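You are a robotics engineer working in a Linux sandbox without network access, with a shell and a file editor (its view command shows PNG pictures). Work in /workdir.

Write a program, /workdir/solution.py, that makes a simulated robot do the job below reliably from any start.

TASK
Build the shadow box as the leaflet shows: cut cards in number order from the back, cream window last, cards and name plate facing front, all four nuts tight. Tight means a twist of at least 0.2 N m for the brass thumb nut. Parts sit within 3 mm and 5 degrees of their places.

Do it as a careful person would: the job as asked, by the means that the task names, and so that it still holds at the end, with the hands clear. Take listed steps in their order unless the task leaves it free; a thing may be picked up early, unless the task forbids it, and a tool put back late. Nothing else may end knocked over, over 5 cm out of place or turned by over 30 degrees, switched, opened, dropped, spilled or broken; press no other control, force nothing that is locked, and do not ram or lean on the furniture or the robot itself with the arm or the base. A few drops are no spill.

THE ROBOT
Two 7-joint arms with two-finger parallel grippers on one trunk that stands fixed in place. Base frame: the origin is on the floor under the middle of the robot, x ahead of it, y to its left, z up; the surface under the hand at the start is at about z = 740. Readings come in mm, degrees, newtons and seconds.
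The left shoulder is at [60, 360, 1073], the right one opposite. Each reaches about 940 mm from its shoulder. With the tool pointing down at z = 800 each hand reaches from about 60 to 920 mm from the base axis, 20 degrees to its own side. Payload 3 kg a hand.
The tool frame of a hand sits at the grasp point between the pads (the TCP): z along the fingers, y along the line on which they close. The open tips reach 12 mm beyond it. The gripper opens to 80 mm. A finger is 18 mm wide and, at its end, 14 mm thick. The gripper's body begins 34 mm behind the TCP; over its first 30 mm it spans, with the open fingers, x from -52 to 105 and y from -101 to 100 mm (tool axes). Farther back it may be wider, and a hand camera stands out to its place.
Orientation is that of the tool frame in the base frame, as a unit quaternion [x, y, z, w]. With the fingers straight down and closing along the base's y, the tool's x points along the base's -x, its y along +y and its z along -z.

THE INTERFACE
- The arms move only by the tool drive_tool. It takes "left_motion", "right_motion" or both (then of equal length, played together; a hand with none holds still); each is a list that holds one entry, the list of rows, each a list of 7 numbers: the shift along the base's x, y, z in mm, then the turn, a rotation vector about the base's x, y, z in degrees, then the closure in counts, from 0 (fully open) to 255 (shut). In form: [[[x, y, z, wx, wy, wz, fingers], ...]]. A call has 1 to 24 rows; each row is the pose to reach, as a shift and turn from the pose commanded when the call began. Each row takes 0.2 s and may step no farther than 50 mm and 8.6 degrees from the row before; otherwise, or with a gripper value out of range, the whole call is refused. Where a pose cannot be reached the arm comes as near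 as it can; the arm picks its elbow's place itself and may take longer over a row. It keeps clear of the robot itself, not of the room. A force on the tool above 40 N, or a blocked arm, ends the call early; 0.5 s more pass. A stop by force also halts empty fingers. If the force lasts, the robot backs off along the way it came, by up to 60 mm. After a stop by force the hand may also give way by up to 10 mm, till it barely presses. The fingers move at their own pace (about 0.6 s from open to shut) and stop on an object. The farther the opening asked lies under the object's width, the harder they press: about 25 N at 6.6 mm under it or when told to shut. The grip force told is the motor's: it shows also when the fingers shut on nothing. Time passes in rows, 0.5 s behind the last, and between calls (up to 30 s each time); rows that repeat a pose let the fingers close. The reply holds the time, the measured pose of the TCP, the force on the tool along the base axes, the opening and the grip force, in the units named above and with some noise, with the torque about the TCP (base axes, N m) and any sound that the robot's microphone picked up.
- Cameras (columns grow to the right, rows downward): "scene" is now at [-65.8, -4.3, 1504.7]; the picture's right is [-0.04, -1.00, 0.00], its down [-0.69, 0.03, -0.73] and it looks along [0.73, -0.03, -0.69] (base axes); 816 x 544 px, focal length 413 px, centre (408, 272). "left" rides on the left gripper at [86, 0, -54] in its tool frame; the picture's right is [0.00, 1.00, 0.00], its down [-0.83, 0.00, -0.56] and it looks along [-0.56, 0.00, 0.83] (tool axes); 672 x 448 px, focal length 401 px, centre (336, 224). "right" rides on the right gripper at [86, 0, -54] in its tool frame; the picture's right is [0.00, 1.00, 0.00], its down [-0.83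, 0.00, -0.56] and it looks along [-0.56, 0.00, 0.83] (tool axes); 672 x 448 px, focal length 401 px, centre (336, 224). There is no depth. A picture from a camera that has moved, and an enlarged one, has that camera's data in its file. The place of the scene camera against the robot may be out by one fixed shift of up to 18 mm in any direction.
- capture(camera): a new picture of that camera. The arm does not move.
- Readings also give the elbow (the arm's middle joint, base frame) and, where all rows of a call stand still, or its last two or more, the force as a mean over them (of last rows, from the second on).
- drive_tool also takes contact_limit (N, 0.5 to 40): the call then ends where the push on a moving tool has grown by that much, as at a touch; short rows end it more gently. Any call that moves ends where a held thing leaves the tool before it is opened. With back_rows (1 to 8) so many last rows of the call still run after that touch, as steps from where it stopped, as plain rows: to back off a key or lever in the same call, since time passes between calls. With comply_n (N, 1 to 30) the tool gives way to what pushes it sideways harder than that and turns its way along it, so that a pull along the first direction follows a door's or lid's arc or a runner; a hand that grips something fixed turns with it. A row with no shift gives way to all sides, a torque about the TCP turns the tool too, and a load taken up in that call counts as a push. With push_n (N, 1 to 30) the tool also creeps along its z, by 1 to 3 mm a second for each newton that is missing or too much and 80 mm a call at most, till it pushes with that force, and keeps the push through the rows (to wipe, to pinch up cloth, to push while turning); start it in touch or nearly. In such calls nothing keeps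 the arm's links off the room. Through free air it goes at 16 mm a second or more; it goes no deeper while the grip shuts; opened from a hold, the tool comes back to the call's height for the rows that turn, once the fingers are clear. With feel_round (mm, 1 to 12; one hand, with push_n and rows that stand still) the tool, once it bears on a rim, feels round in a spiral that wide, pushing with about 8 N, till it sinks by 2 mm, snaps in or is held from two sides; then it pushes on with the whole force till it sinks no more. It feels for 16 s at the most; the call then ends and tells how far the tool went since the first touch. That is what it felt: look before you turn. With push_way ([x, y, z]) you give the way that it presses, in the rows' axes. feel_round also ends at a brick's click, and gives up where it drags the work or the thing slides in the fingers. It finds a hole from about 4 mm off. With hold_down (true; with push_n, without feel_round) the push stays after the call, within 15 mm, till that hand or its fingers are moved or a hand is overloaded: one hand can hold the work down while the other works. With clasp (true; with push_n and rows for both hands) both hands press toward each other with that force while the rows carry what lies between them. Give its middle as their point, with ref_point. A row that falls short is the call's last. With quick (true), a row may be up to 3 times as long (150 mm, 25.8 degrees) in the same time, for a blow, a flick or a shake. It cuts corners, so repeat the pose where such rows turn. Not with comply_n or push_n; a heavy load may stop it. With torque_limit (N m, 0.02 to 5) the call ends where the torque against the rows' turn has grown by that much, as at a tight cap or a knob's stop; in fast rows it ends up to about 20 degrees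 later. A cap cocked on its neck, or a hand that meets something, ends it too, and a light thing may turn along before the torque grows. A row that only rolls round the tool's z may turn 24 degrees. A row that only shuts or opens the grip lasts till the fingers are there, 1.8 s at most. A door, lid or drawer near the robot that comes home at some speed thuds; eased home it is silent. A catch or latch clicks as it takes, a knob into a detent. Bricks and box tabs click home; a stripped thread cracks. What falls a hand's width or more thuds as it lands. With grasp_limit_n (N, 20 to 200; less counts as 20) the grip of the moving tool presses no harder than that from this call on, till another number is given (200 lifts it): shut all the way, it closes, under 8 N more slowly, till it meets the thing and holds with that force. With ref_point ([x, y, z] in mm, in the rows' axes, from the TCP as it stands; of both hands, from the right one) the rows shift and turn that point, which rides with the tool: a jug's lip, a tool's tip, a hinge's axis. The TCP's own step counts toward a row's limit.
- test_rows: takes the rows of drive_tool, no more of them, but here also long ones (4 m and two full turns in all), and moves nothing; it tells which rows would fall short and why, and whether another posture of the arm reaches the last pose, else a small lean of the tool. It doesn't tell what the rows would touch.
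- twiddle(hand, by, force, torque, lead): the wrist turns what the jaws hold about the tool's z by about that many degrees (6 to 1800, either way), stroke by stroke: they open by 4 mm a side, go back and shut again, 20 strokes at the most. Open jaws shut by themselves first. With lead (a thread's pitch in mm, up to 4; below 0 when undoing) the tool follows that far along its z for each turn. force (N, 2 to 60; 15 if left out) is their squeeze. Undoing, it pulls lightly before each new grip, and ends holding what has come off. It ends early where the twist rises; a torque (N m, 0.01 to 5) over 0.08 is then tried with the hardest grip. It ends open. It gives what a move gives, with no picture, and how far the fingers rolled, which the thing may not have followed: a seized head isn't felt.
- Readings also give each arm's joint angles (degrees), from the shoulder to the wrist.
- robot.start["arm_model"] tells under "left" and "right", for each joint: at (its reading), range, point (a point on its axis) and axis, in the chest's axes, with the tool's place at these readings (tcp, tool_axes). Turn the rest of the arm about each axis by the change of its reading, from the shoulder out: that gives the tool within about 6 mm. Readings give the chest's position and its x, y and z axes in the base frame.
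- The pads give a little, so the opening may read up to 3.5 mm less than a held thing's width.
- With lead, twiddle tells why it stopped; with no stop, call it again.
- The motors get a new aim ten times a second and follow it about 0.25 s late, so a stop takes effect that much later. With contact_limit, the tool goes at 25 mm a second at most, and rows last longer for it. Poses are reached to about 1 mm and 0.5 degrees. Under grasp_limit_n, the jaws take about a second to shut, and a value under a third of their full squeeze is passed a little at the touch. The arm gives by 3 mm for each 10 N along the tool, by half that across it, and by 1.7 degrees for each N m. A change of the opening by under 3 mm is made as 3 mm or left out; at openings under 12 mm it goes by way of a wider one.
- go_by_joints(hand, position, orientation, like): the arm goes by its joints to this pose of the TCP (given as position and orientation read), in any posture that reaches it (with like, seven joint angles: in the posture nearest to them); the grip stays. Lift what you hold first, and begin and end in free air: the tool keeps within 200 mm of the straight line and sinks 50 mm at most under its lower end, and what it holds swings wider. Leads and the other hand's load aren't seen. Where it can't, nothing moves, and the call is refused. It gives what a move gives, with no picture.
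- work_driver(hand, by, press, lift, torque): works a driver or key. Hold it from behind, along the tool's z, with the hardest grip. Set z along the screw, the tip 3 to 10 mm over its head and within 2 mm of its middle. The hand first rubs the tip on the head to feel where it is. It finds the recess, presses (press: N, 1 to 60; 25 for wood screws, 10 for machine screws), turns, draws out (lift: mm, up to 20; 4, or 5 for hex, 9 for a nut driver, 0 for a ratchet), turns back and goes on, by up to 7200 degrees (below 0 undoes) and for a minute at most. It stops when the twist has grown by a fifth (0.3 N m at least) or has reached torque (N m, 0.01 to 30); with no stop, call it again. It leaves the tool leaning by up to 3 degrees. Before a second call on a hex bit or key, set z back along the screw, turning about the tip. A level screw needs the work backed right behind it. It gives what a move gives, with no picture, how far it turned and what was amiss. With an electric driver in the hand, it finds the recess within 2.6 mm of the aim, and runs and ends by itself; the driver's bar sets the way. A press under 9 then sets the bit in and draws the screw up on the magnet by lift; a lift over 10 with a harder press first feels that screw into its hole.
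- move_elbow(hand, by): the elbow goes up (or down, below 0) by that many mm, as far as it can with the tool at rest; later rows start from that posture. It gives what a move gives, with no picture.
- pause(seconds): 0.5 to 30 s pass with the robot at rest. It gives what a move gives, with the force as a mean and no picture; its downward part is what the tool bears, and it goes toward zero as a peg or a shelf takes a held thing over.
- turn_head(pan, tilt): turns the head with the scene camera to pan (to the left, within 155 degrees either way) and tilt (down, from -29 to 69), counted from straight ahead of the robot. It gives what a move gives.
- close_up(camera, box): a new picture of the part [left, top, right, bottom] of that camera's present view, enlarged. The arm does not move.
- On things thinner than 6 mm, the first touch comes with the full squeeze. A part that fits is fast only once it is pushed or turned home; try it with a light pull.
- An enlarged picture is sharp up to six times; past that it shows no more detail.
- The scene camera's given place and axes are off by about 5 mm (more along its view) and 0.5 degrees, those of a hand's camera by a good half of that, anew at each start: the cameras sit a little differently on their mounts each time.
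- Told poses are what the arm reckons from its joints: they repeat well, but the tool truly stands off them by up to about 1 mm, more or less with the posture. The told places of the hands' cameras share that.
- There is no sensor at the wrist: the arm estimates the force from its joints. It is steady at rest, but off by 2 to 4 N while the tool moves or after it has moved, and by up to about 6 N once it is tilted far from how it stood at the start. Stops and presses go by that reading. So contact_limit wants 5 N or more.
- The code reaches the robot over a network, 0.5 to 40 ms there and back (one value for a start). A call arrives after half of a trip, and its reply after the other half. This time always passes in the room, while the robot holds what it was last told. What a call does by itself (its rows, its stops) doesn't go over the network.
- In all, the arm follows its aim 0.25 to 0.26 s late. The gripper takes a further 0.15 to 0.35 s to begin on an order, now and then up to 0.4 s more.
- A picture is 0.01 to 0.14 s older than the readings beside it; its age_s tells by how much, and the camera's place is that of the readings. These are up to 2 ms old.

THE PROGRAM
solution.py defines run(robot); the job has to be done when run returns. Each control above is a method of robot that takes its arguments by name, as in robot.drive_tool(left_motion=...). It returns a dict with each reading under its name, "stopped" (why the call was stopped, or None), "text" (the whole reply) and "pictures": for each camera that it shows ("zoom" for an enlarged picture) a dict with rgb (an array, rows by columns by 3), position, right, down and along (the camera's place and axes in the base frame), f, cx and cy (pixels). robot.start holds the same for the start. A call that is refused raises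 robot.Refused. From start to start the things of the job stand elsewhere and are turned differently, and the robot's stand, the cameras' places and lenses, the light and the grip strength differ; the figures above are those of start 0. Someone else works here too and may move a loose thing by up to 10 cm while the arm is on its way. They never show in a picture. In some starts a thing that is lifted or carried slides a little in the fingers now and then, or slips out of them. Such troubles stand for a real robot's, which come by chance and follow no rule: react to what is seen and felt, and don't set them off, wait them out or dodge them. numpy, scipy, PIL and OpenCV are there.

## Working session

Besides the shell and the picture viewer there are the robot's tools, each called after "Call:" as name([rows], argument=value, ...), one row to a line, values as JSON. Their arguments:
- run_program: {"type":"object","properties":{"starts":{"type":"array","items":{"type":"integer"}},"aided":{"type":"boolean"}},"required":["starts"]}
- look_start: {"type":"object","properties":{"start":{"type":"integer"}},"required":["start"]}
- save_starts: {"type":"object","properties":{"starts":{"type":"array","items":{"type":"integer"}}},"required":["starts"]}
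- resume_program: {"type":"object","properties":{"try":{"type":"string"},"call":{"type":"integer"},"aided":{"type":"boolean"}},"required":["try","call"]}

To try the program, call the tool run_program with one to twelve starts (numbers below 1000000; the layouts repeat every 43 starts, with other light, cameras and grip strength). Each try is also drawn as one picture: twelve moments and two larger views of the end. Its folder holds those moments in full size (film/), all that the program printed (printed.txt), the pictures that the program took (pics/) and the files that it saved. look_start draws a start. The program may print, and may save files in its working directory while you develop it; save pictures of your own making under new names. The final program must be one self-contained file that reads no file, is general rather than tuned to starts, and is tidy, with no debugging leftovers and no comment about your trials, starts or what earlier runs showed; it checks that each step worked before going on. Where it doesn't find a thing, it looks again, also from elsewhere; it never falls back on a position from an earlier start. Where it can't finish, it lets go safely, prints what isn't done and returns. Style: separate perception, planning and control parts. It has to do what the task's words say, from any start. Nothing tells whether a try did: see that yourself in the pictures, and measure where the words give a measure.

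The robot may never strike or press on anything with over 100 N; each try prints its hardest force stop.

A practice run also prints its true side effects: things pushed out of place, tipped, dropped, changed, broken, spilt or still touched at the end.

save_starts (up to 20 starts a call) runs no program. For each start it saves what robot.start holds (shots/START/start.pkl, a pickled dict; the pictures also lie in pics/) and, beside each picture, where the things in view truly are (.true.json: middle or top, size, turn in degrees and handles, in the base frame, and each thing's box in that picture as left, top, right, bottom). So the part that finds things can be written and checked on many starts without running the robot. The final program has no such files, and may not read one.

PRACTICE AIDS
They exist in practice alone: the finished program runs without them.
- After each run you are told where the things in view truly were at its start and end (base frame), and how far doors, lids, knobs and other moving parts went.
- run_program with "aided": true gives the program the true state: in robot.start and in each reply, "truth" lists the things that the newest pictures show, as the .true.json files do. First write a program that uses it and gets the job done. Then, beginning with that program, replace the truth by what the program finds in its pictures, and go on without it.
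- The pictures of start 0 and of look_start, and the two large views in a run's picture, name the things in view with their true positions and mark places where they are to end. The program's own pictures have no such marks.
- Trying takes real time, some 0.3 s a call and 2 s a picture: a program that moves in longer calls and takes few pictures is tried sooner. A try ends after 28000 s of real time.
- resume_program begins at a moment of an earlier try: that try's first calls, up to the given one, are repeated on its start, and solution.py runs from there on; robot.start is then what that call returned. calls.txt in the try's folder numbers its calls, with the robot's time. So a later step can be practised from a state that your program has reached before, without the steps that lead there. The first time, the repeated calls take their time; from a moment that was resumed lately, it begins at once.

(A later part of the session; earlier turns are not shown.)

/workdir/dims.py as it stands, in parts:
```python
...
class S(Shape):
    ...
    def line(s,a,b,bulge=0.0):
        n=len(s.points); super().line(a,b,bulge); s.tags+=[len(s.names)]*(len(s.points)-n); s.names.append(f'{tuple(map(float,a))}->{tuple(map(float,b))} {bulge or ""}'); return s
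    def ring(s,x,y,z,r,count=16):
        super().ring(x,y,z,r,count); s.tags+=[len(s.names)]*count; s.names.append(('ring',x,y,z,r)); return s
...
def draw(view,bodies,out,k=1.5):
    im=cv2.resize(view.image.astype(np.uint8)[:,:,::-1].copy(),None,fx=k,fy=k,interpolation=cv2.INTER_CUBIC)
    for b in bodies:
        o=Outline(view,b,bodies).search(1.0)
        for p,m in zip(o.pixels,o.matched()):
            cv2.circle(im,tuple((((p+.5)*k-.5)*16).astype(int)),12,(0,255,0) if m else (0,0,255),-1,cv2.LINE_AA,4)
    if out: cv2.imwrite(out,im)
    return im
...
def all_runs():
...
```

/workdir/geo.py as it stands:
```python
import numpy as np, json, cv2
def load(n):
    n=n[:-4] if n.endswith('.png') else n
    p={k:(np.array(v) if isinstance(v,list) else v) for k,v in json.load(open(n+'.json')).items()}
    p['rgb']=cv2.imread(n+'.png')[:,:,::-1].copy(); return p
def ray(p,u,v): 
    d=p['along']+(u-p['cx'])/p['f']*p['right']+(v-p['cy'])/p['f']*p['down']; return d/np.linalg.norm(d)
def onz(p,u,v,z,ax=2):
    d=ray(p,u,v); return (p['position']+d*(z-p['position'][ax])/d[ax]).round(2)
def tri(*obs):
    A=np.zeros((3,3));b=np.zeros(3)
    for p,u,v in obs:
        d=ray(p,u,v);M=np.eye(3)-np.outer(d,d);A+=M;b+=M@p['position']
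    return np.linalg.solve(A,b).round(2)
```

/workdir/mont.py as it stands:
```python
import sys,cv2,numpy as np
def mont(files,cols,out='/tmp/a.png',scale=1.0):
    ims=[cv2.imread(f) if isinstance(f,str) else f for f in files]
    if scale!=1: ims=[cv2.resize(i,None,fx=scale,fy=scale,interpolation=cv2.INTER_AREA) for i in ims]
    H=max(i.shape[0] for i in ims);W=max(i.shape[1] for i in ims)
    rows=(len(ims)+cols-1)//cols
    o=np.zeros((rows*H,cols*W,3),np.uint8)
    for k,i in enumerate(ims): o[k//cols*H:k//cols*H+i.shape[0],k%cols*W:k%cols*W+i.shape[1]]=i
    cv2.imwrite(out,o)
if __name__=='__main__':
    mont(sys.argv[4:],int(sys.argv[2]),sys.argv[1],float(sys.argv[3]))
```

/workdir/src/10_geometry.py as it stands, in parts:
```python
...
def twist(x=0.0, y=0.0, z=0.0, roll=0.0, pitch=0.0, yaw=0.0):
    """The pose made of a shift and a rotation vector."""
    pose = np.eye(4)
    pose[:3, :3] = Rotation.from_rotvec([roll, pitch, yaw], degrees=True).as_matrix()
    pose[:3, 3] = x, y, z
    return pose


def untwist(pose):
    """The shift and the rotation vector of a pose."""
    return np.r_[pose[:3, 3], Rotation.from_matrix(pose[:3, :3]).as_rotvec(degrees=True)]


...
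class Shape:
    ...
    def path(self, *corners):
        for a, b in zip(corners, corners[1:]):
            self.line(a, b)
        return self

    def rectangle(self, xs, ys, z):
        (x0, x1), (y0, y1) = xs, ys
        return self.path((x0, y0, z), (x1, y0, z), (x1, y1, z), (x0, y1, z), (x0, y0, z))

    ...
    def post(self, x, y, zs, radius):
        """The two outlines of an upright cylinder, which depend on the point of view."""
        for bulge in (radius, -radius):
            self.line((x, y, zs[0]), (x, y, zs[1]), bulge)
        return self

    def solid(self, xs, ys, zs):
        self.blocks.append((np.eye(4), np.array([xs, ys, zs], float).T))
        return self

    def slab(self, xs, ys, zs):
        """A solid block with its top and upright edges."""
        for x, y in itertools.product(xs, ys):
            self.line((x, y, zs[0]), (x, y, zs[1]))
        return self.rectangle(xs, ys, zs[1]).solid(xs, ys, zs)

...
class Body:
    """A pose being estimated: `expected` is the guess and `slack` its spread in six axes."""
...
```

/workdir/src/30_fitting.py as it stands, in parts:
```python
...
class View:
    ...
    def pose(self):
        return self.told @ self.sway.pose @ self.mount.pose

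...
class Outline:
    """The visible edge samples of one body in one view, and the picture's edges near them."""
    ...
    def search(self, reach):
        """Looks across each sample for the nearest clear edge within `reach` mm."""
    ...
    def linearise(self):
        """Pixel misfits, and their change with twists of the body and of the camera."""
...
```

View /tmp/a.png

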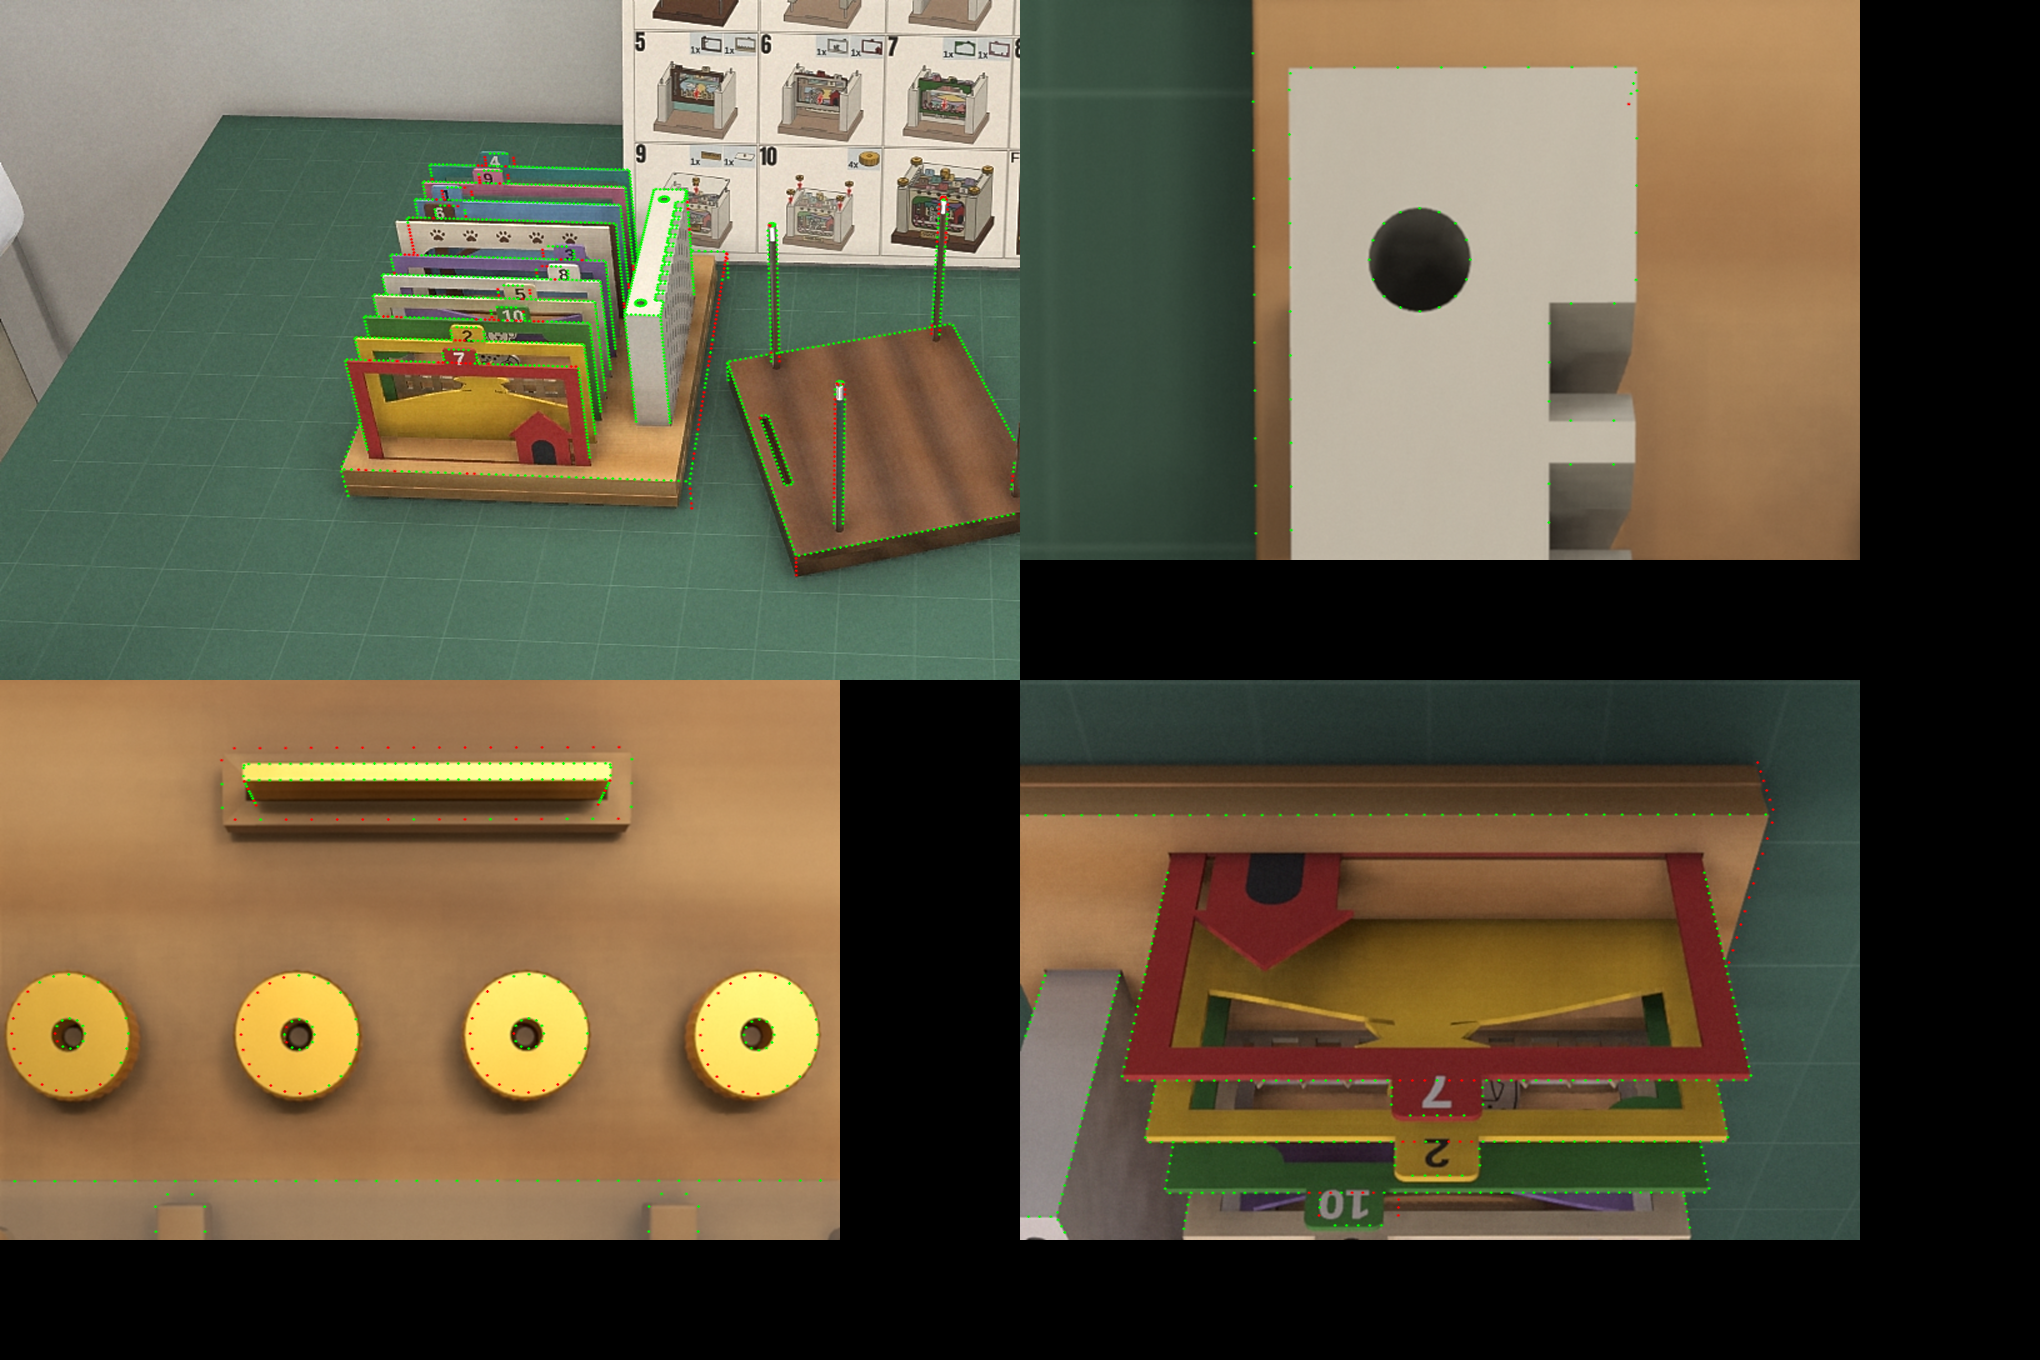

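```bash
cd /workdir; cat > dims3.py <<'E'
import dims
from dims import *
P=dict(bx0=-95,bx1=81,by=103,bz=22,sx0=-86,sx1=-80,sy=37,rx=62,ry=87,rz=149,rt=2,
 kx0=-133,kx1=133,ky0=-137,ky1=92.5,kz=28, tx0=-179,tx1=86,ty0=-153,ty1=110,tz=18,railx=69,raily=50,railw=5,railz=30,hx0=-159,hx1=-145,hy=41,hz=26,
 nr=12,nh=3,px=75,py=96,pz=4,ph=3.6,kr=9,knz=28,cw=77,ch=100,tw=11,th=111,tp=26,nt=1.5,nw=35,hole=3.5,gd=-9,sh=112,fx=81,fy0=-149,fy1=-113,fz=26,cream=111)
def base(P):
    s=S(4).slab((P['bx0'],P['bx1']),(-P['by'],P['by']),(2,P['bz'])).rectangle((P['sx0'],P['sx1']),(-P['sy'],P['sy']),P['bz'])
    for x,y in itertools.product((-P['rx'],P['rx']),(-P['ry'],P['ry'])): s.post(x,y,(26,135),3).ring(x,y,P['rz'],P['rt'],8)
    return s
def side(P):
    h=P['sh']
    s=S(3).path((-59,-15,h),(-75,-15,h),(-75,9,h),(75,9,h),(75,-15,h),(59,-15,h)).solid((-75,75),(-9,9),(0,112)).solid((-75,75),(-15,0),(0,104))
    for x,y in itertools.product((-75,75),(-15,9)): s.line((x,y,18),(x,y,111))
    for x in (-62,62): s.ring(x,0,h,P['hole'])
    for k in range(11):
        x=-55+11*k; s.path((x-4,-15,h),(x-4,P['gd'],h),(x+4,P['gd'],h),(x+4,-15,h))
    return s
def rack(P): return S(5).slab((P['kx0'],P['kx1']),(P['ky0'],P['ky1']),(0,P['kz']))
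def tray(P):
    s=S(5).slab((P['tx0'],P['tx1']),(P['ty0'],P['ty1']),(0,P['tz']))
    for y in (-P['raily'],P['raily']): s.rectangle((-P['railx'],P['railx']),(y-P['railw'],y+P['railw']),P['railz'])
    s.rectangle((P['hx0'],P['hx1']),(-P['hy'],P['hy']),P['hz'])
    s.rectangle((-48-P['fx'],-48+P['fx']),(P['fy0'],P['fy1']),P['fz'])
    return s
def nut(P): return S().ring(0,0,10,P['nr'],24).ring(0,0,10,P['nh'],12)
def plate(P):
    s=S(4).rectangle((-P['px'],P['px']),(-P['py'],P['py']),P['pz']).ring(0,0,P['knz'],P['kr'],24)
    for x,y in itertools.product((-62,62),(-87,87)): s.ring(x,y,P['pz'],P['ph'],12)
    return s
def name(P): return S(2).slab((-P['nt'],P['nt']),(-P['nw'],P['nw']),(0,22))
def card(P,k):
    w,h=P['cw'],P['ch'] if k is not None else P['cream']
    s=S(3).solid((-.75,.75),(-77,77),(0,100)).path((-.75,-w,20),(-.75,-w,h)).path((-.75,w,h),(-.75,w,20))
    if k is None: return s.line((.75,-w,h),(.75,w,h))
    t=k*P['tp']; T=P['tw']
    return s.line((.75,-w,h),(.75,t-T,h)).line((.75,t+T,h),(.75,w,h)).path((-.75,t-T,101),(-.75,t-T,108)).path((-.75,t+T,101),(-.75,t+T,108)).line((.75,t-8,P['th']),(.75,t+8,P['th']))
K=dict(zip(['card'+'LR0123'[i%6]+'L'*(i//6) for i in range(11)],(0,0,-1,-1,-2,-2,None,2,2,1,1)))
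def shape(key,P): return card(P,K[key]) if key in K else globals()[key.rstrip('LR0123')](P)
ob=dims.build
def build(*a):
    v,m,B=ob(*a); x0,y0=a[-2:]
    B['cardLL']=Body(None,twist(x0+23.6*6,y0,752),(.3,.7,.15,.05,2,.3))
    for k,b in B.items():
        b.shape=shape(k,P)
        if 'nut' in k: b.slack[2]=3
    return v,m,B
dims.build=build
runs=all_runs(); keys=list(P); P0=dict(P)
for reach in (2.5,2,1.5,1,1,.7,.7,.5,.5):
    H=np.eye(len(keys))/3**2; g=-np.array([P[k]-P0[k] for k in keys])/3**2; back=[]
    for views,mounts,B in runs:
        U=list(B.values())+list(mounts.values())+[v.sway for v in views]; slot={id(u):6*i for i,u in enumerate(U)}; n=6*len(U)
        st=np.concatenate([1/u.slack**2 for u in U]); N=np.zeros((n+len(keys),)*2); N[:n,:n]=np.diag(st); pull=np.zeros(n+len(keys)); pull[:n]=-st*np.concatenate([untwist(inv(u.expected)@u.pose) for u in U])
        for key,b in B.items(): b.shape=shape(key,P)
        for key,b in B.items():
            D=[]
            for k in keys:
                q=shape(key,{**P,k:P[k]+1e-5}).points
                D.append((q-b.shape.points)/1e-5 if len(q)==len(b.shape.points) else b.shape.points*0)
            D=np.array(D)
            for v in views:
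                o=Outline(v,b,list(B.values()))
                if not len(o.points): continue
                o.search(reach); m,J,Jc=o.linearise()
                idx=np.abs(norm(o.points[:,None]-b.shape.points[None],axis=2)-np.abs(b.shape.bulges)[None]).argmin(1)
                c=max(1.2,.8*o.reach); w=o.found*np.maximum(1-(m/c)**2,0)**2/(.3+.25*c)**2
                cols=np.r_[slot[id(b)]+np.arange(6),slot[id(v.mount)]+np.arange(6),slot[id(v.sway)]+np.arange(6),n+np.arange(len(keys))]
                R=np.c_[J,Jc,Jc,np.einsum('kij,ij->ik',D[:,idx],J[:,:3])]
                N[np.ix_(cols,cols)]+=R.T@(R*w[:,None]); pull[cols]-=R.T@(w*m)
        A=inv(N[:n,:n]); H+=N[n:,n:]-N[n:,:n]@A@N[:n,n:]; g+=pull[n:]-N[n:,:n]@A@pull[:n]; back.append((U,A,N[:n,n:],pull[:n]))
    d=np.linalg.solve(H,g)
    for k,x in zip(keys,d): P[k]+=x
    for U,A,C,p in back:
        for u,s in zip(U,(A@(p-C@d)).reshape(-1,6)): u.pose=u.pose@twist(*s)
print('RESULT',' '.join(f'{k}={P[k]:.2f}({s:.2f})' for k,s in zip(keys,np.sqrt(np.diag(inv(H))))))
for views,mounts,B in runs:
    print('RESULT',[untwist(m.pose).round(2).tolist() for m in mounts.values()])
    print('RESULT',' '.join(f'{c}{untwist(inv(m.expected)@m.pose).round(1)[[0,1,2,4]]+0}' for c,m in B.items()))
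    print('RESULT sway',np.std([untwist(v.sway.pose) for v in views],axis=0).round(2))
    for par,ks in (('tray',['sideR','plate','name','nut0','nut1','nut2','nut3']),('rack',['sideL','cardL','card2L'])): print('RESULT',par,[(k,(inv(B[par].pose)@B[k].pose)[:3,3].round(1).tolist()) for k in ks])
from mont import mont
views,_,B=runs[0]
mont([draw(v,list(B.values()),None,1.2) for v in views if v.name in('sc_rack','sc_tray')],2)
E
python3 dims3.py | grep RESULT
```

```text
RESULT bx0=-96.13(0.03) bx1=80.11(0.04) by=103.14(0.02) bz=22.46(0.15) sx0=-87.12(0.03) sx1=-80.98(0.03) sy=37.00(3.00) rx=62.02(0.02) ry=87.05(0.02) rz=149.28(0.15) rt=2.01(0.02) kx0=-132.29(0.24) kx1=133.85(0.27) ky0=-137.20(0.24) ky1=93.59(0.25) kz=26.42(0.16) tx0=-180.05(0.07) tx1=83.92(0.08) ty0=-152.94(0.04) ty1=108.90(0.03) tz=18.20(0.15) railx=69.84(0.06) raily=49.97(0.02) railw=4.75(0.01) railz=30.00(0.15) hx0=-159.84(0.07) hx1=-145.96(0.07) hy=40.81(0.04) hz=26.40(0.16) nr=12.23(0.01) nh=3.03(0.02) px=75.02(0.03) py=96.01(0.02) pz=5.53(0.18) ph=3.48(0.03) kr=8.91(0.02) knz=28.58(0.19) cw=77.02(0.02) ch=98.63(0.23) tw=11.13(0.03) th=110.62(0.16) tp=26.00(0.02) nt=1.66(0.01) nw=35.04(0.02) hole=3.24(0.02) gd=-9.15(0.02) sh=112.50(0.16) fx=81.42(0.11) fy0=-148.89(0.05) fy1=-112.90(0.04) fz=24.22(0.17) cream=110.37(0.19)
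RESULT [[0.34, 2.44, 0.58, 0.08, 0.02, -0.02], [0.19, -0.84, 2.0, 0.33, 0.1, 0.54], [-5.15, 8.89, -11.61, 0.52, -0.26, 0.07]]
RESULT base[0.8 1.  0.  0. ] rack[0.2 0.1 0.  0. ] tray[0.3 0.  0.  0. ] sideL[0.9 0.1 0.2 0. ] sideR[-0.1 -0.1  0.2  0. ] plate[0.2 0.  0.1 0. ] name[-0.7  0.6  0.7  2.2] nut0[-0.6 -0.8  0.5  0. ] nut1[-0.4 -0.9  0.4  0. ] nut2[-0.5 -0.7  0.5  0. ] nut3[-0.5 -0.8  0.5  0. ] cardL[-1.   0.2 -0.2  1.9] cardR[-0.3  0.1 -0.2  1.4] card0[ 0.  -0.1 -0.1  1. ] card1[-0.6  0.3 -0.1  1.5] card2[-0.4  0.2 -0.1  1.3] card3[-0.2  0.   0.   1.2] cardRL[ 0.  -0.1  0.   1.4] card0L[ 0.1 -0.2  0.   0.9] card1L[-0.1 -0.6  0.2  0.8] card2L[ 0.1 -0.1 -0.1  1.2] cardLL[ 0.2 -0.1  0.   0.5]
RESULT sway [0.47 0.33 0.16 0.07 0.05 0.06]
RESULT tray [('sideR', [-47.9, -134.0, 18.1]), ('plate', [-0.1, 0.0, 30.1]), ('name', [-154.0, 0.4, 18.7]), ('nut0', [-103.7, -72.0, 20.5]), ('nut1', [-103.7, -26.1, 20.4]), ('nut2', [-103.8, 20.1, 20.5]), ('nut3', [-103.9, 66.0, 20.5])]
RESULT rack [('sideL', [-1.1, -112.0, 12.2]), ('cardL', [-119.1, -0.0, 11.7]), ('card2L', [117.9, 0.0, 11.9])]
RESULT [[1.17, -0.42, -2.57, -0.31, 0.1, 0.17], [0.38, -2.71, -4.13, 0.21, -0.25, -0.1], [-8.1, 3.97, 5.21, 0.42, 0.54, 0.21]]
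RESULT base[ 1.4 -0.1  0.   0. ] rack[0.  0.1 0.1 0. ] tray[-0.1  0.3  0.   0. ] sideL[ 1.   0.  -0.1  0. ] sideR[ 0.2 -0.3 -0.1  0.1] plate[-0.2  0.2  0.   0. ] name[-0.6  0.7  0.4  1.6] nut0[-1.1 -0.4  0.5  0. ] nut1[-0.9 -0.5  0.2  0. ] nut2[-1.  -0.4  0.5  0. ] nut3[-0.9 -0.5  0.5  0. ] cardL[-0.4  0.   0.   0.7] cardR[-0.4  0.   0.3  0.9] card0[0.3 0.  0.4 0. ] card1[-0.3  0.1 -0.1  1.2] card2[-0.2  0.  -0.2  1.1] card3[-0.3 -0.1 -0.1  1.3] cardRL[ 0.  -0.1 -0.1  0.5] card0L[ 0.  -0.2 -0.1  1.1] card1L[ 0.1 -0.4 -0.1  1.3] card2L[-0.1 -0.1 -0.1  1.4] cardLL[ 0.2 -0.1  0.   0.5]
RESULT sway [0.28 0.25 0.24 0.03 0.04 0.03]
RESULT tray [('sideR', [-47.8, -134.1, 17.9]), ('plate', [-0.1, -0.1, 30.0]), ('name', [-153.6, 0.0, 18.4]), ('nut0', [-103.9, -71.9, 20.5]), ('nut1', [-103.7, -26.0, 20.3]), ('nut2', [-104.0, 20.0, 20.6]), ('nut3', [-104.0, 65.9, 20.6])]
RESULT rack [('sideL', [-0.8, -112.1, 11.9]), ('cardL', [-118.4, -0.3, 12.0]), ('card2L', [117.9, -0.0, 11.8])]
RESULT [[0.45, -0.77, -2.63, -0.39, 0.11, 0.11], [-0.04, -2.44, -3.73, 0.16, -0.21, -0.17], [0.0, 0.0, 0.0, 0.0, 0.0, 0.0]]
RESULT base[ 1.7 -0.2 -0.1  0. ] rack[-0.2 -0.1 -0.1  0. ] tray[0.6 0.2 0.  0. ] sideL[ 1.   0.1 -0.1 -0.1] sideR[-0.3 -0.2 -0.1  0. ] plate[ 0.6  0.1 -0.1  0. ] name[0.2 0.3 0.3 1.3] nut0[-0.5 -0.7  0.4  0. ] nut1[-0.4 -0.7  0.4  0. ] nut2[-0.4 -0.8  0.4  0. ] nut3[-0.3 -0.8  0.4  0.1] cardL[-0.3  0.2  0.1  0.7] cardR[-0.2  0.1  0.1  0.7] card0[0.  0.2 0.3 0.2] card1[-0.1  0.1  0.1  0.4] card2[-0.1  0.4  0.   0.4] card3[-0.6 -0.8 -0.1  1.9] cardRL[-0.3  0.1  0.1  1.5] card0L[-0.2 -0.6  0.1  1.8] card1L[-0.1 -0.5  0.   1.9] card2L[-0.1 -0.2  0.   2. ] cardLL[0.2 0.1 0.  0.1]
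RESULT sway [0.15 0.34 0.19 0.03 0.02 0.05]
RESULT tray [('sideR', [-48.1, -134.0, 17.9]), ('plate', [0.0, -0.1, 29.9]), ('name', [-153.4, -0.0, 18.4]), ('nut0', [-104.0, -72.0, 20.5]), ('nut1', [-104.0, -26.0, 20.5]), ('nut2', [-104.0, 19.9, 20.5]), ('nut3', [-104.0, 65.9, 20.5])]
RESULT rack [('sideL', [-0.8, -111.8, 12.0]), ('cardL', [-118.1, 0.2, 12.3]), ('card2L', [118.1, -0.1, 12.2])]
```

View /tmp/a.png

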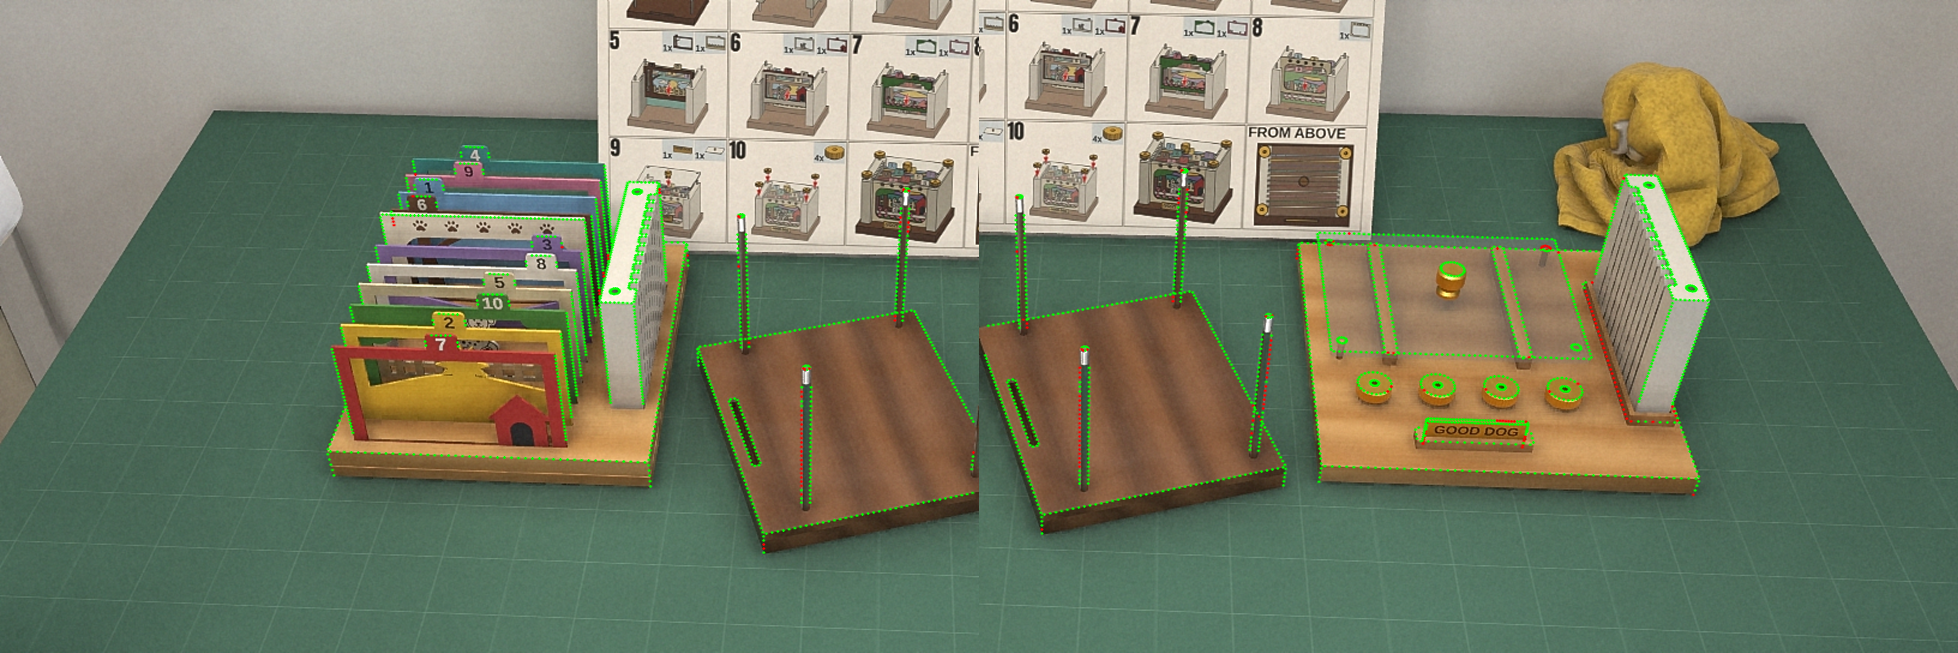

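```bash
cd /workdir; ls; ls src runs; cat src/00_head.py src/10_geometry.py src/30_fitting.py
```

```text
__pycache__
dims.py
dims2.py
dims3.py
geo.py
lib0.py
lib1.py
mont.py
pics
runs
shots
solution.py
src
start0
tab.py
runs:
002_start1
004_start0
005_start6
006_start0
007_start0
008_start18
009_start18
009_start6

src:
00_head.py
10_geometry.py
30_fitting.py
"""Builds the paper-cut shadow box with two arms."""

import functools
import itertools
import math

import cv2
import numpy as np
from numpy.linalg import inv, norm
from scipy.ndimage import gaussian_filter1d
from scipy.optimize import linear_sum_assignment
from scipy.spatial.transform import Rotation

# ======================================================================================
# Geometry: poses are 4 x 4 matrices, lengths are mm and angles are degrees
# ======================================================================================


def twist(x=0.0, y=0.0, z=0.0, roll=0.0, pitch=0.0, yaw=0.0):
    """The pose made of a shift and a rotation vector."""
    pose = np.eye(4)
    pose[:3, :3] = Rotation.from_rotvec([roll, pitch, yaw], degrees=True).as_matrix()
    pose[:3, 3] = x, y, z
    return pose


def untwist(pose):
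    """The shift and the rotation vector of a pose."""
    return np.r_[pose[:3, 3], Rotation.from_matrix(pose[:3, :3]).as_rotvec(degrees=True)]


def apply(pose, points):
    return np.asarray(points, float) @ pose[:3, :3].T + pose[:3, 3]


def shifted(pose, x=0.0, y=0.0, z=0.0):
    """The pose moved along the robot's axes."""
    return twist(x, y, z) @ pose


def heading(pose):
    return math.degrees(math.atan2(pose[1, 0], pose[0, 0]))


def upright(pose):
    """The pose with its place and heading, but without its tilt."""
    return twist(*pose[:3, 3], yaw=heading(pose))


def wrap(angle):
    return (angle + 180.0) % 360.0 - 180.0


def gap(a, b):
    """Distance and angle between two poses."""
    step = untwist(inv(a) @ b)
    return norm(step[:3]), norm(step[3:])


def unit(vectors):
    return vectors / np.maximum(norm(vectors, axis=-1, keepdims=True), 1e-9)


class Shape:
    """Sample points on the edges of a thing, and the solid blocks that hide what is behind."""

    def __init__(self, spacing=3.0):
        self.spacing = spacing
        self.points = np.zeros((0, 3))
        self.tangents = np.zeros((0, 3))
        self.bulges = np.zeros(0)
        self.blocks = []

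    def _add(self, points, tangents, bulge=0.0):
        self.points = np.vstack([self.points, points])
        self.tangents = np.vstack([self.tangents, np.broadcast_to(tangents, points.shape)])
        self.bulges = np.r_[self.bulges, np.broadcast_to(bulge, len(points))]
        return self

    def line(self, a, b, bulge=0.0):
        a, b = np.array(a, float), np.array(b, float)
        count = max(1, round(norm(b - a) / self.spacing))
        along = (np.arange(count) + 0.5) / count
        return self._add(a + along[:, None] * (b - a), unit(b - a), bulge)

    def path(self, *corners):
        for a, b in zip(corners, corners[1:]):
            self.line(a, b)
        return self

    def rectangle(self, xs, ys, z):
        (x0, x1), (y0, y1) = xs, ys
        return self.path((x0, y0, z), (x1, y0, z), (x1, y1, z), (x0, y1, z), (x0, y0, z))

    def ring(self, x, y, z, radius, count=16):
        angle = np.arange(count) * 2 * np.pi / count
        cos, sin, zero = np.cos(angle), np.sin(angle), np.zeros(count)
        return self._add(np.c_[cos, sin, zero] * radius + (x, y, z), np.c_[-sin, cos, zero])

    def post(self, x, y, zs, radius):
        """The two outlines of an upright cylinder, which depend on the point of view."""
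        for bulge in (radius, -radius):
            self.line((x, y, zs[0]), (x, y, zs[1]), bulge)
        return self

    def solid(self, xs, ys, zs):
        self.blocks.append((np.eye(4), np.array([xs, ys, zs], float).T))
        return self

    def slab(self, xs, ys, zs):
        """A solid block with its top and upright edges."""
        for x, y in itertools.product(xs, ys):
            self.line((x, y, zs[0]), (x, y, zs[1]))
        return self.rectangle(xs, ys, zs[1]).solid(xs, ys, zs)

    def include(self, other, pose):
        self.blocks += [(pose @ frame, bounds) for frame, bounds in other.blocks]
        return self._add(apply(pose, other.points), other.tangents @ pose[:3, :3].T, other.bulges)


class Body:
    """A pose being estimated: `expected` is the guess and `slack` its spread in six axes."""

    def __init__(self, shape, pose, slack=None):
        self.shape = shape
        self.pose = self.expected = pose
        self.slack = None if slack is None else np.array(slack, float)

    def expect(self, pose, slack):
        self.pose = self.expected = pose
        self.slack = np.array(slack, float)
        return self

    def blocks(self):
        return [(self.pose @ frame, bounds) for frame, bounds in self.shape.blocks]


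# ======================================================================================
# Perception, part 1: fitting the edges of known shapes to pictures
# ======================================================================================

ORIENTATIONS = 12
EDGE_THRESHOLD = 2.5


class View:
    """A picture, the told pose of its camera and the corrections to that pose."""

    def __init__(self, picture, mount, sway, blocks):
        self.image = picture["rgb"].astype(np.float32)
        self.focal = float(picture["f"])
        self.centre = np.array([picture["cx"], picture["cy"]], float) - 0.5
        axes = np.column_stack([picture["right"], picture["down"], picture["along"]])
        self.told = np.eye(4)
        self.told[:3, :3] = Rotation.from_matrix(axes).as_matrix()
        self.told[:3, 3] = picture["position"]
        self.mount = mount
        self.sway = Body(None, np.eye(4), sway)
        self.blocks = blocks

    @property
    def pose(self):
        return self.told @ self.sway.pose @ self.mount.pose

    def pixels(self, local):
        return self.focal * local[..., :2] / np.maximum(local[..., 2:], 1.0) + self.centre

    def project(self, points):
        return self.pixels(apply(inv(self.pose), points))

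    def contains(self, pixels, margin=0.0):
        size = np.array(self.image.shape[1::-1]) - 1.0
        return np.all((pixels >= margin) & (pixels <= size - margin), axis=-1)

    def sample(self, pixels):
        """Colours at a 2-d array of pixel positions."""
        pixels = np.ascontiguousarray(pixels, np.float32)
        return cv2.remap(self.image, pixels, None, cv2.INTER_LINEAR,
                         borderMode=cv2.BORDER_REPLICATE)

    def unhidden(self, points, bodies):
        """Which points no block of the robot or of the bodies hides."""
        eye = self.pose[:3, 3]
        clear = np.ones(len(points), bool)
        for frame, bounds in self.blocks + [b for body in bodies for b in body.blocks()]:
            back = inv(frame)
            start = apply(back, eye)
            way = apply(back, points) - start
            way[np.abs(way) < 1e-9] = 1e-9
            low, high = (bounds[0] + 0.2 - start) / way, (bounds[1] - 0.2 - start) / way
            enter = np.minimum(low, high).max(axis=1)
            leave = np.maximum(low, high).min(axis=1)
            clear &= ~((enter < leave) & (enter < 1.0) & (enter > 0.0))
        return clear

    def edge_maps(self):
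        """For each orientation, how much every pixel looks like an edge (0 to 1)."""
        smooth = cv2.GaussianBlur(self.image, (0, 0), 0.7)
        dx = cv2.Sobel(smooth, cv2.CV_32F, 1, 0) / 8
        dy = cv2.Sobel(smooth, cv2.CV_32F, 0, 1) / 8
        xx, xy, yy = (dx * dx).sum(2), (dx * dy).sum(2), (dy * dy).sum(2)
        maps = []
        for angle in np.arange(ORIENTATIONS) * math.pi / ORIENTATIONS:
            cos, sin = math.cos(angle), math.sin(angle)
            across = np.maximum(cos * cos * xx + 2 * cos * sin * xy + sin * sin * yy, 0)
            along = np.maximum(xx + yy - across, 0)
            strength = np.maximum(np.sqrt(across) - 2 * np.sqrt(along) - 1, 0)
            maps.append(strength / (strength + 5))
        return maps


class Outline:
    """The visible edge samples of one body in one view, and the picture's edges near them."""

    def __init__(self, view, body, scene):
        self.view, self.body = view, body
        shape, relative = body.shape, inv(view.pose) @ body.pose
        sideways = unit(np.cross(shape.tangents, shape.points - inv(relative)[:3, 3]))
        points = shape.points + shape.bulges[:, None] * sideways
        local = apply(relative, points)
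        keep = (local[:, 2] > 20) & view.contains(view.pixels(local), 4)
        others = [body] + [other for other in scene if other is not body]
        keep[keep] = view.unhidden(apply(body.pose, points[keep]), others)
        self.points = points[keep]
        self.normals = unit((sideways[keep] @ relative[:3, :3].T)[:, :2])
        self.pixels = view.pixels(local[keep])
        self.scale = view.focal / np.median(local[keep, 2]) if keep.any() else 1.0
        self.targets = self.pixels
        self.found = np.zeros(len(self.points), bool)

    def search(self, reach):
        """Looks across each sample for the nearest clear edge within `reach` mm."""
        if not len(self.points):
            return self
        self.reach = float(np.clip(reach * self.scale, 2.0, 40.0))
        half = math.ceil(self.reach) + 2
        offsets = np.arange(-half, half + 0.01, 0.5)
        tangents = self.normals[:, ::-1] * (1, -1)
        line = self.pixels[:, None] + offsets[None, :, None] * self.normals[:, None]
        profile = np.mean([self.view.sample(line + step * tangents[:, None])
                           for step in (-2, -1, 0, 1, 2)], axis=0)
        slope = norm(gaussian_filter1d(profile, 1.4, axis=1, order=1), axis=2) * 2
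        left, mid, right = slope[:, :-2], slope[:, 1:-1], slope[:, 2:]
        peak = (mid > left) & (mid >= right) & (mid > EDGE_THRESHOLD)
        peak &= np.abs(offsets[1:-1]) <= self.reach
        nearness = np.exp(-0.5 * (offsets[1:-1] / (0.6 * self.reach)) ** 2)
        best = np.argmax(peak * np.sqrt(np.minimum(mid, 20)) * nearness, axis=1)
        pick = np.arange(len(best)), best
        bend = np.minimum(left[pick] - 2 * mid[pick] + right[pick], -1e-6)
        place = offsets[1:-1][best] + np.clip(0.25 * (left[pick] - right[pick]) / bend, -0.5, 0.5)
        self.targets = self.pixels + place[:, None] * self.normals
        self.found = peak[pick]
        return self

    def linearise(self):
        """Pixel misfits, and their change with twists of the body and of the camera."""
        relative = inv(self.view.pose) @ self.body.pose
        local = apply(relative, self.points)
        misfit = ((self.view.pixels(local) - self.targets) * self.normals).sum(1)
        depth = local[:, 2:]
        lean = (self.normals * local[:, :2]).sum(1, keepdims=True) / depth
        slope = np.c_[self.normals, -lean] * self.view.focal / depth
        own = slope @ relative[:3, :3]
        by_body = np.c_[own, np.radians(np.cross(self.points, own))]
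        by_camera = -np.c_[slope, np.radians(np.cross(local, slope))]
        return misfit, by_body, by_camera

    def matched(self, tolerance=0.5):
        """Which samples have an edge of the picture within `tolerance` mm."""
        if not len(self.points):
            return self.found
        return self.found & (np.abs(self.linearise()[0]) < max(0.9, tolerance * self.scale))


def solve_step(outlines, unknowns):
    """One robust Gauss-Newton step on the poses of the unknowns."""
    slot = {id(unknown): 6 * i for i, unknown in enumerate(unknowns)}
    stiffness = np.concatenate([1 / np.maximum(u.slack, 1e-3) ** 2 for u in unknowns])
    strain = np.concatenate([untwist(inv(u.expected) @ u.pose) for u in unknowns])
    normal, pull = np.diag(stiffness), -stiffness * strain
    for outline in outlines:
        if not outline.found.any():
            continue
        misfit, by_body, by_camera = outline.linearise()
        cutoff = max(1.2, 0.8 * outline.reach)
        weight = outline.found * np.maximum(1 - (misfit / cutoff) ** 2, 0) ** 2
        weight /= (0.3 + 0.25 * cutoff) ** 2
        rows = np.zeros((len(misfit), len(pull)))
        for unknown, part in ((outline.body, by_body), (outline.view.mount, by_camera),
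                              (outline.view.sway, by_camera)):
            if id(unknown) in slot:
                rows[:, slot[id(unknown)]:slot[id(unknown)] + 6] = part
        normal += rows.T @ (rows * weight[:, None])
        pull -= rows.T @ (weight * misfit)
    for unknown, step in zip(unknowns, np.linalg.solve(normal, pull).reshape(-1, 6)):
        unknown.pose = unknown.pose @ twist(*step)


def fit(views, bodies, scene=(), also=(), reaches=(2.5, 1.5, 0.9, 0.6, 0.5)):
    """Refines the bodies' poses (and the unknowns in `also`) until their edges fit the views.

    Gives for each body the share of its visible samples that lie on edges of the pictures.
    """
    scene = list(bodies) + [body for body in scene if body not in bodies]
    unknowns = list(bodies) + list(also)
    for reach in reaches:
        outlines = [Outline(view, body, scene).search(reach) for view in views for body in bodies]
        for _ in range(3):
            solve_step(outlines, unknowns)
    return [share([o for o in outlines if o.body is body]) for body in bodies]


def share(outlines):
    matched = np.concatenate([outline.matched() for outline in outlines])
    return matched.sum() / max(len(matched), 20)


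def support(views, body, scene=(), tolerance=0.5):
    """The share of a body's visible samples on edges of the pictures, as it stands."""
    outlines = [Outline(view, body, scene).search(2 * tolerance) for view in views]
    matched = np.concatenate([outline.matched(tolerance) for outline in outlines])
    return matched.sum() / max(len(matched), 20)


def snap(views, body, spans, step, scene=()):
    """Moves a body to the best pose on a grid of twists, `step` mm apart at its rim."""
    radius = norm(body.shape.points, axis=1).max()
    steps = [step] * 3 + [math.degrees(step / radius)] * 3
    ranges = [np.arange(-math.ceil(span / size), math.ceil(span / size) + 1) * size
              for span, size in zip(spans, steps)]
    grid = np.array(list(itertools.product(*ranges)))
    turns = Rotation.from_rotvec(grid[:, 3:], degrees=True).as_matrix()
    score = -0.02 * norm(grid / np.maximum(spans, 1e-6), axis=1) ** 2
    for view in views:
        outline = Outline(view, body, scene)
        if len(outline.points) < 10:
            continue
        chosen = np.linspace(0, len(outline.points) - 1, min(250, len(outline.points))).astype(int)
        angles = np.arctan2(outline.normals[chosen, 1], outline.normals[chosen, 0])
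        bins = np.round(angles / np.pi * ORIENTATIONS).astype(int) % ORIENTATIONS
        width = 2 * int(0.4 * step * outline.scale) + 1
        maps = np.array([cv2.blur(cv2.dilate(m, np.ones((width, width))), (width, width))
                         for m in view.edge_maps])
        relative = inv(view.pose) @ body.pose
        for first in range(0, len(grid), 4000):
            part = slice(first, first + 4000)
            moved = outline.points[chosen] @ turns[part].transpose(0, 2, 1) + grid[part, None, :3]
            pixels = np.round(view.pixels(apply(relative, moved))).astype(int)
            columns = np.clip(pixels[..., 0], 0, maps.shape[2] - 1)
            rows = np.clip(pixels[..., 1], 0, maps.shape[1] - 1)
            score[part] += maps[bins, rows, columns].sum(1) / 250
    body.pose = body.pose @ twist(*grid[np.argmax(score)])
```

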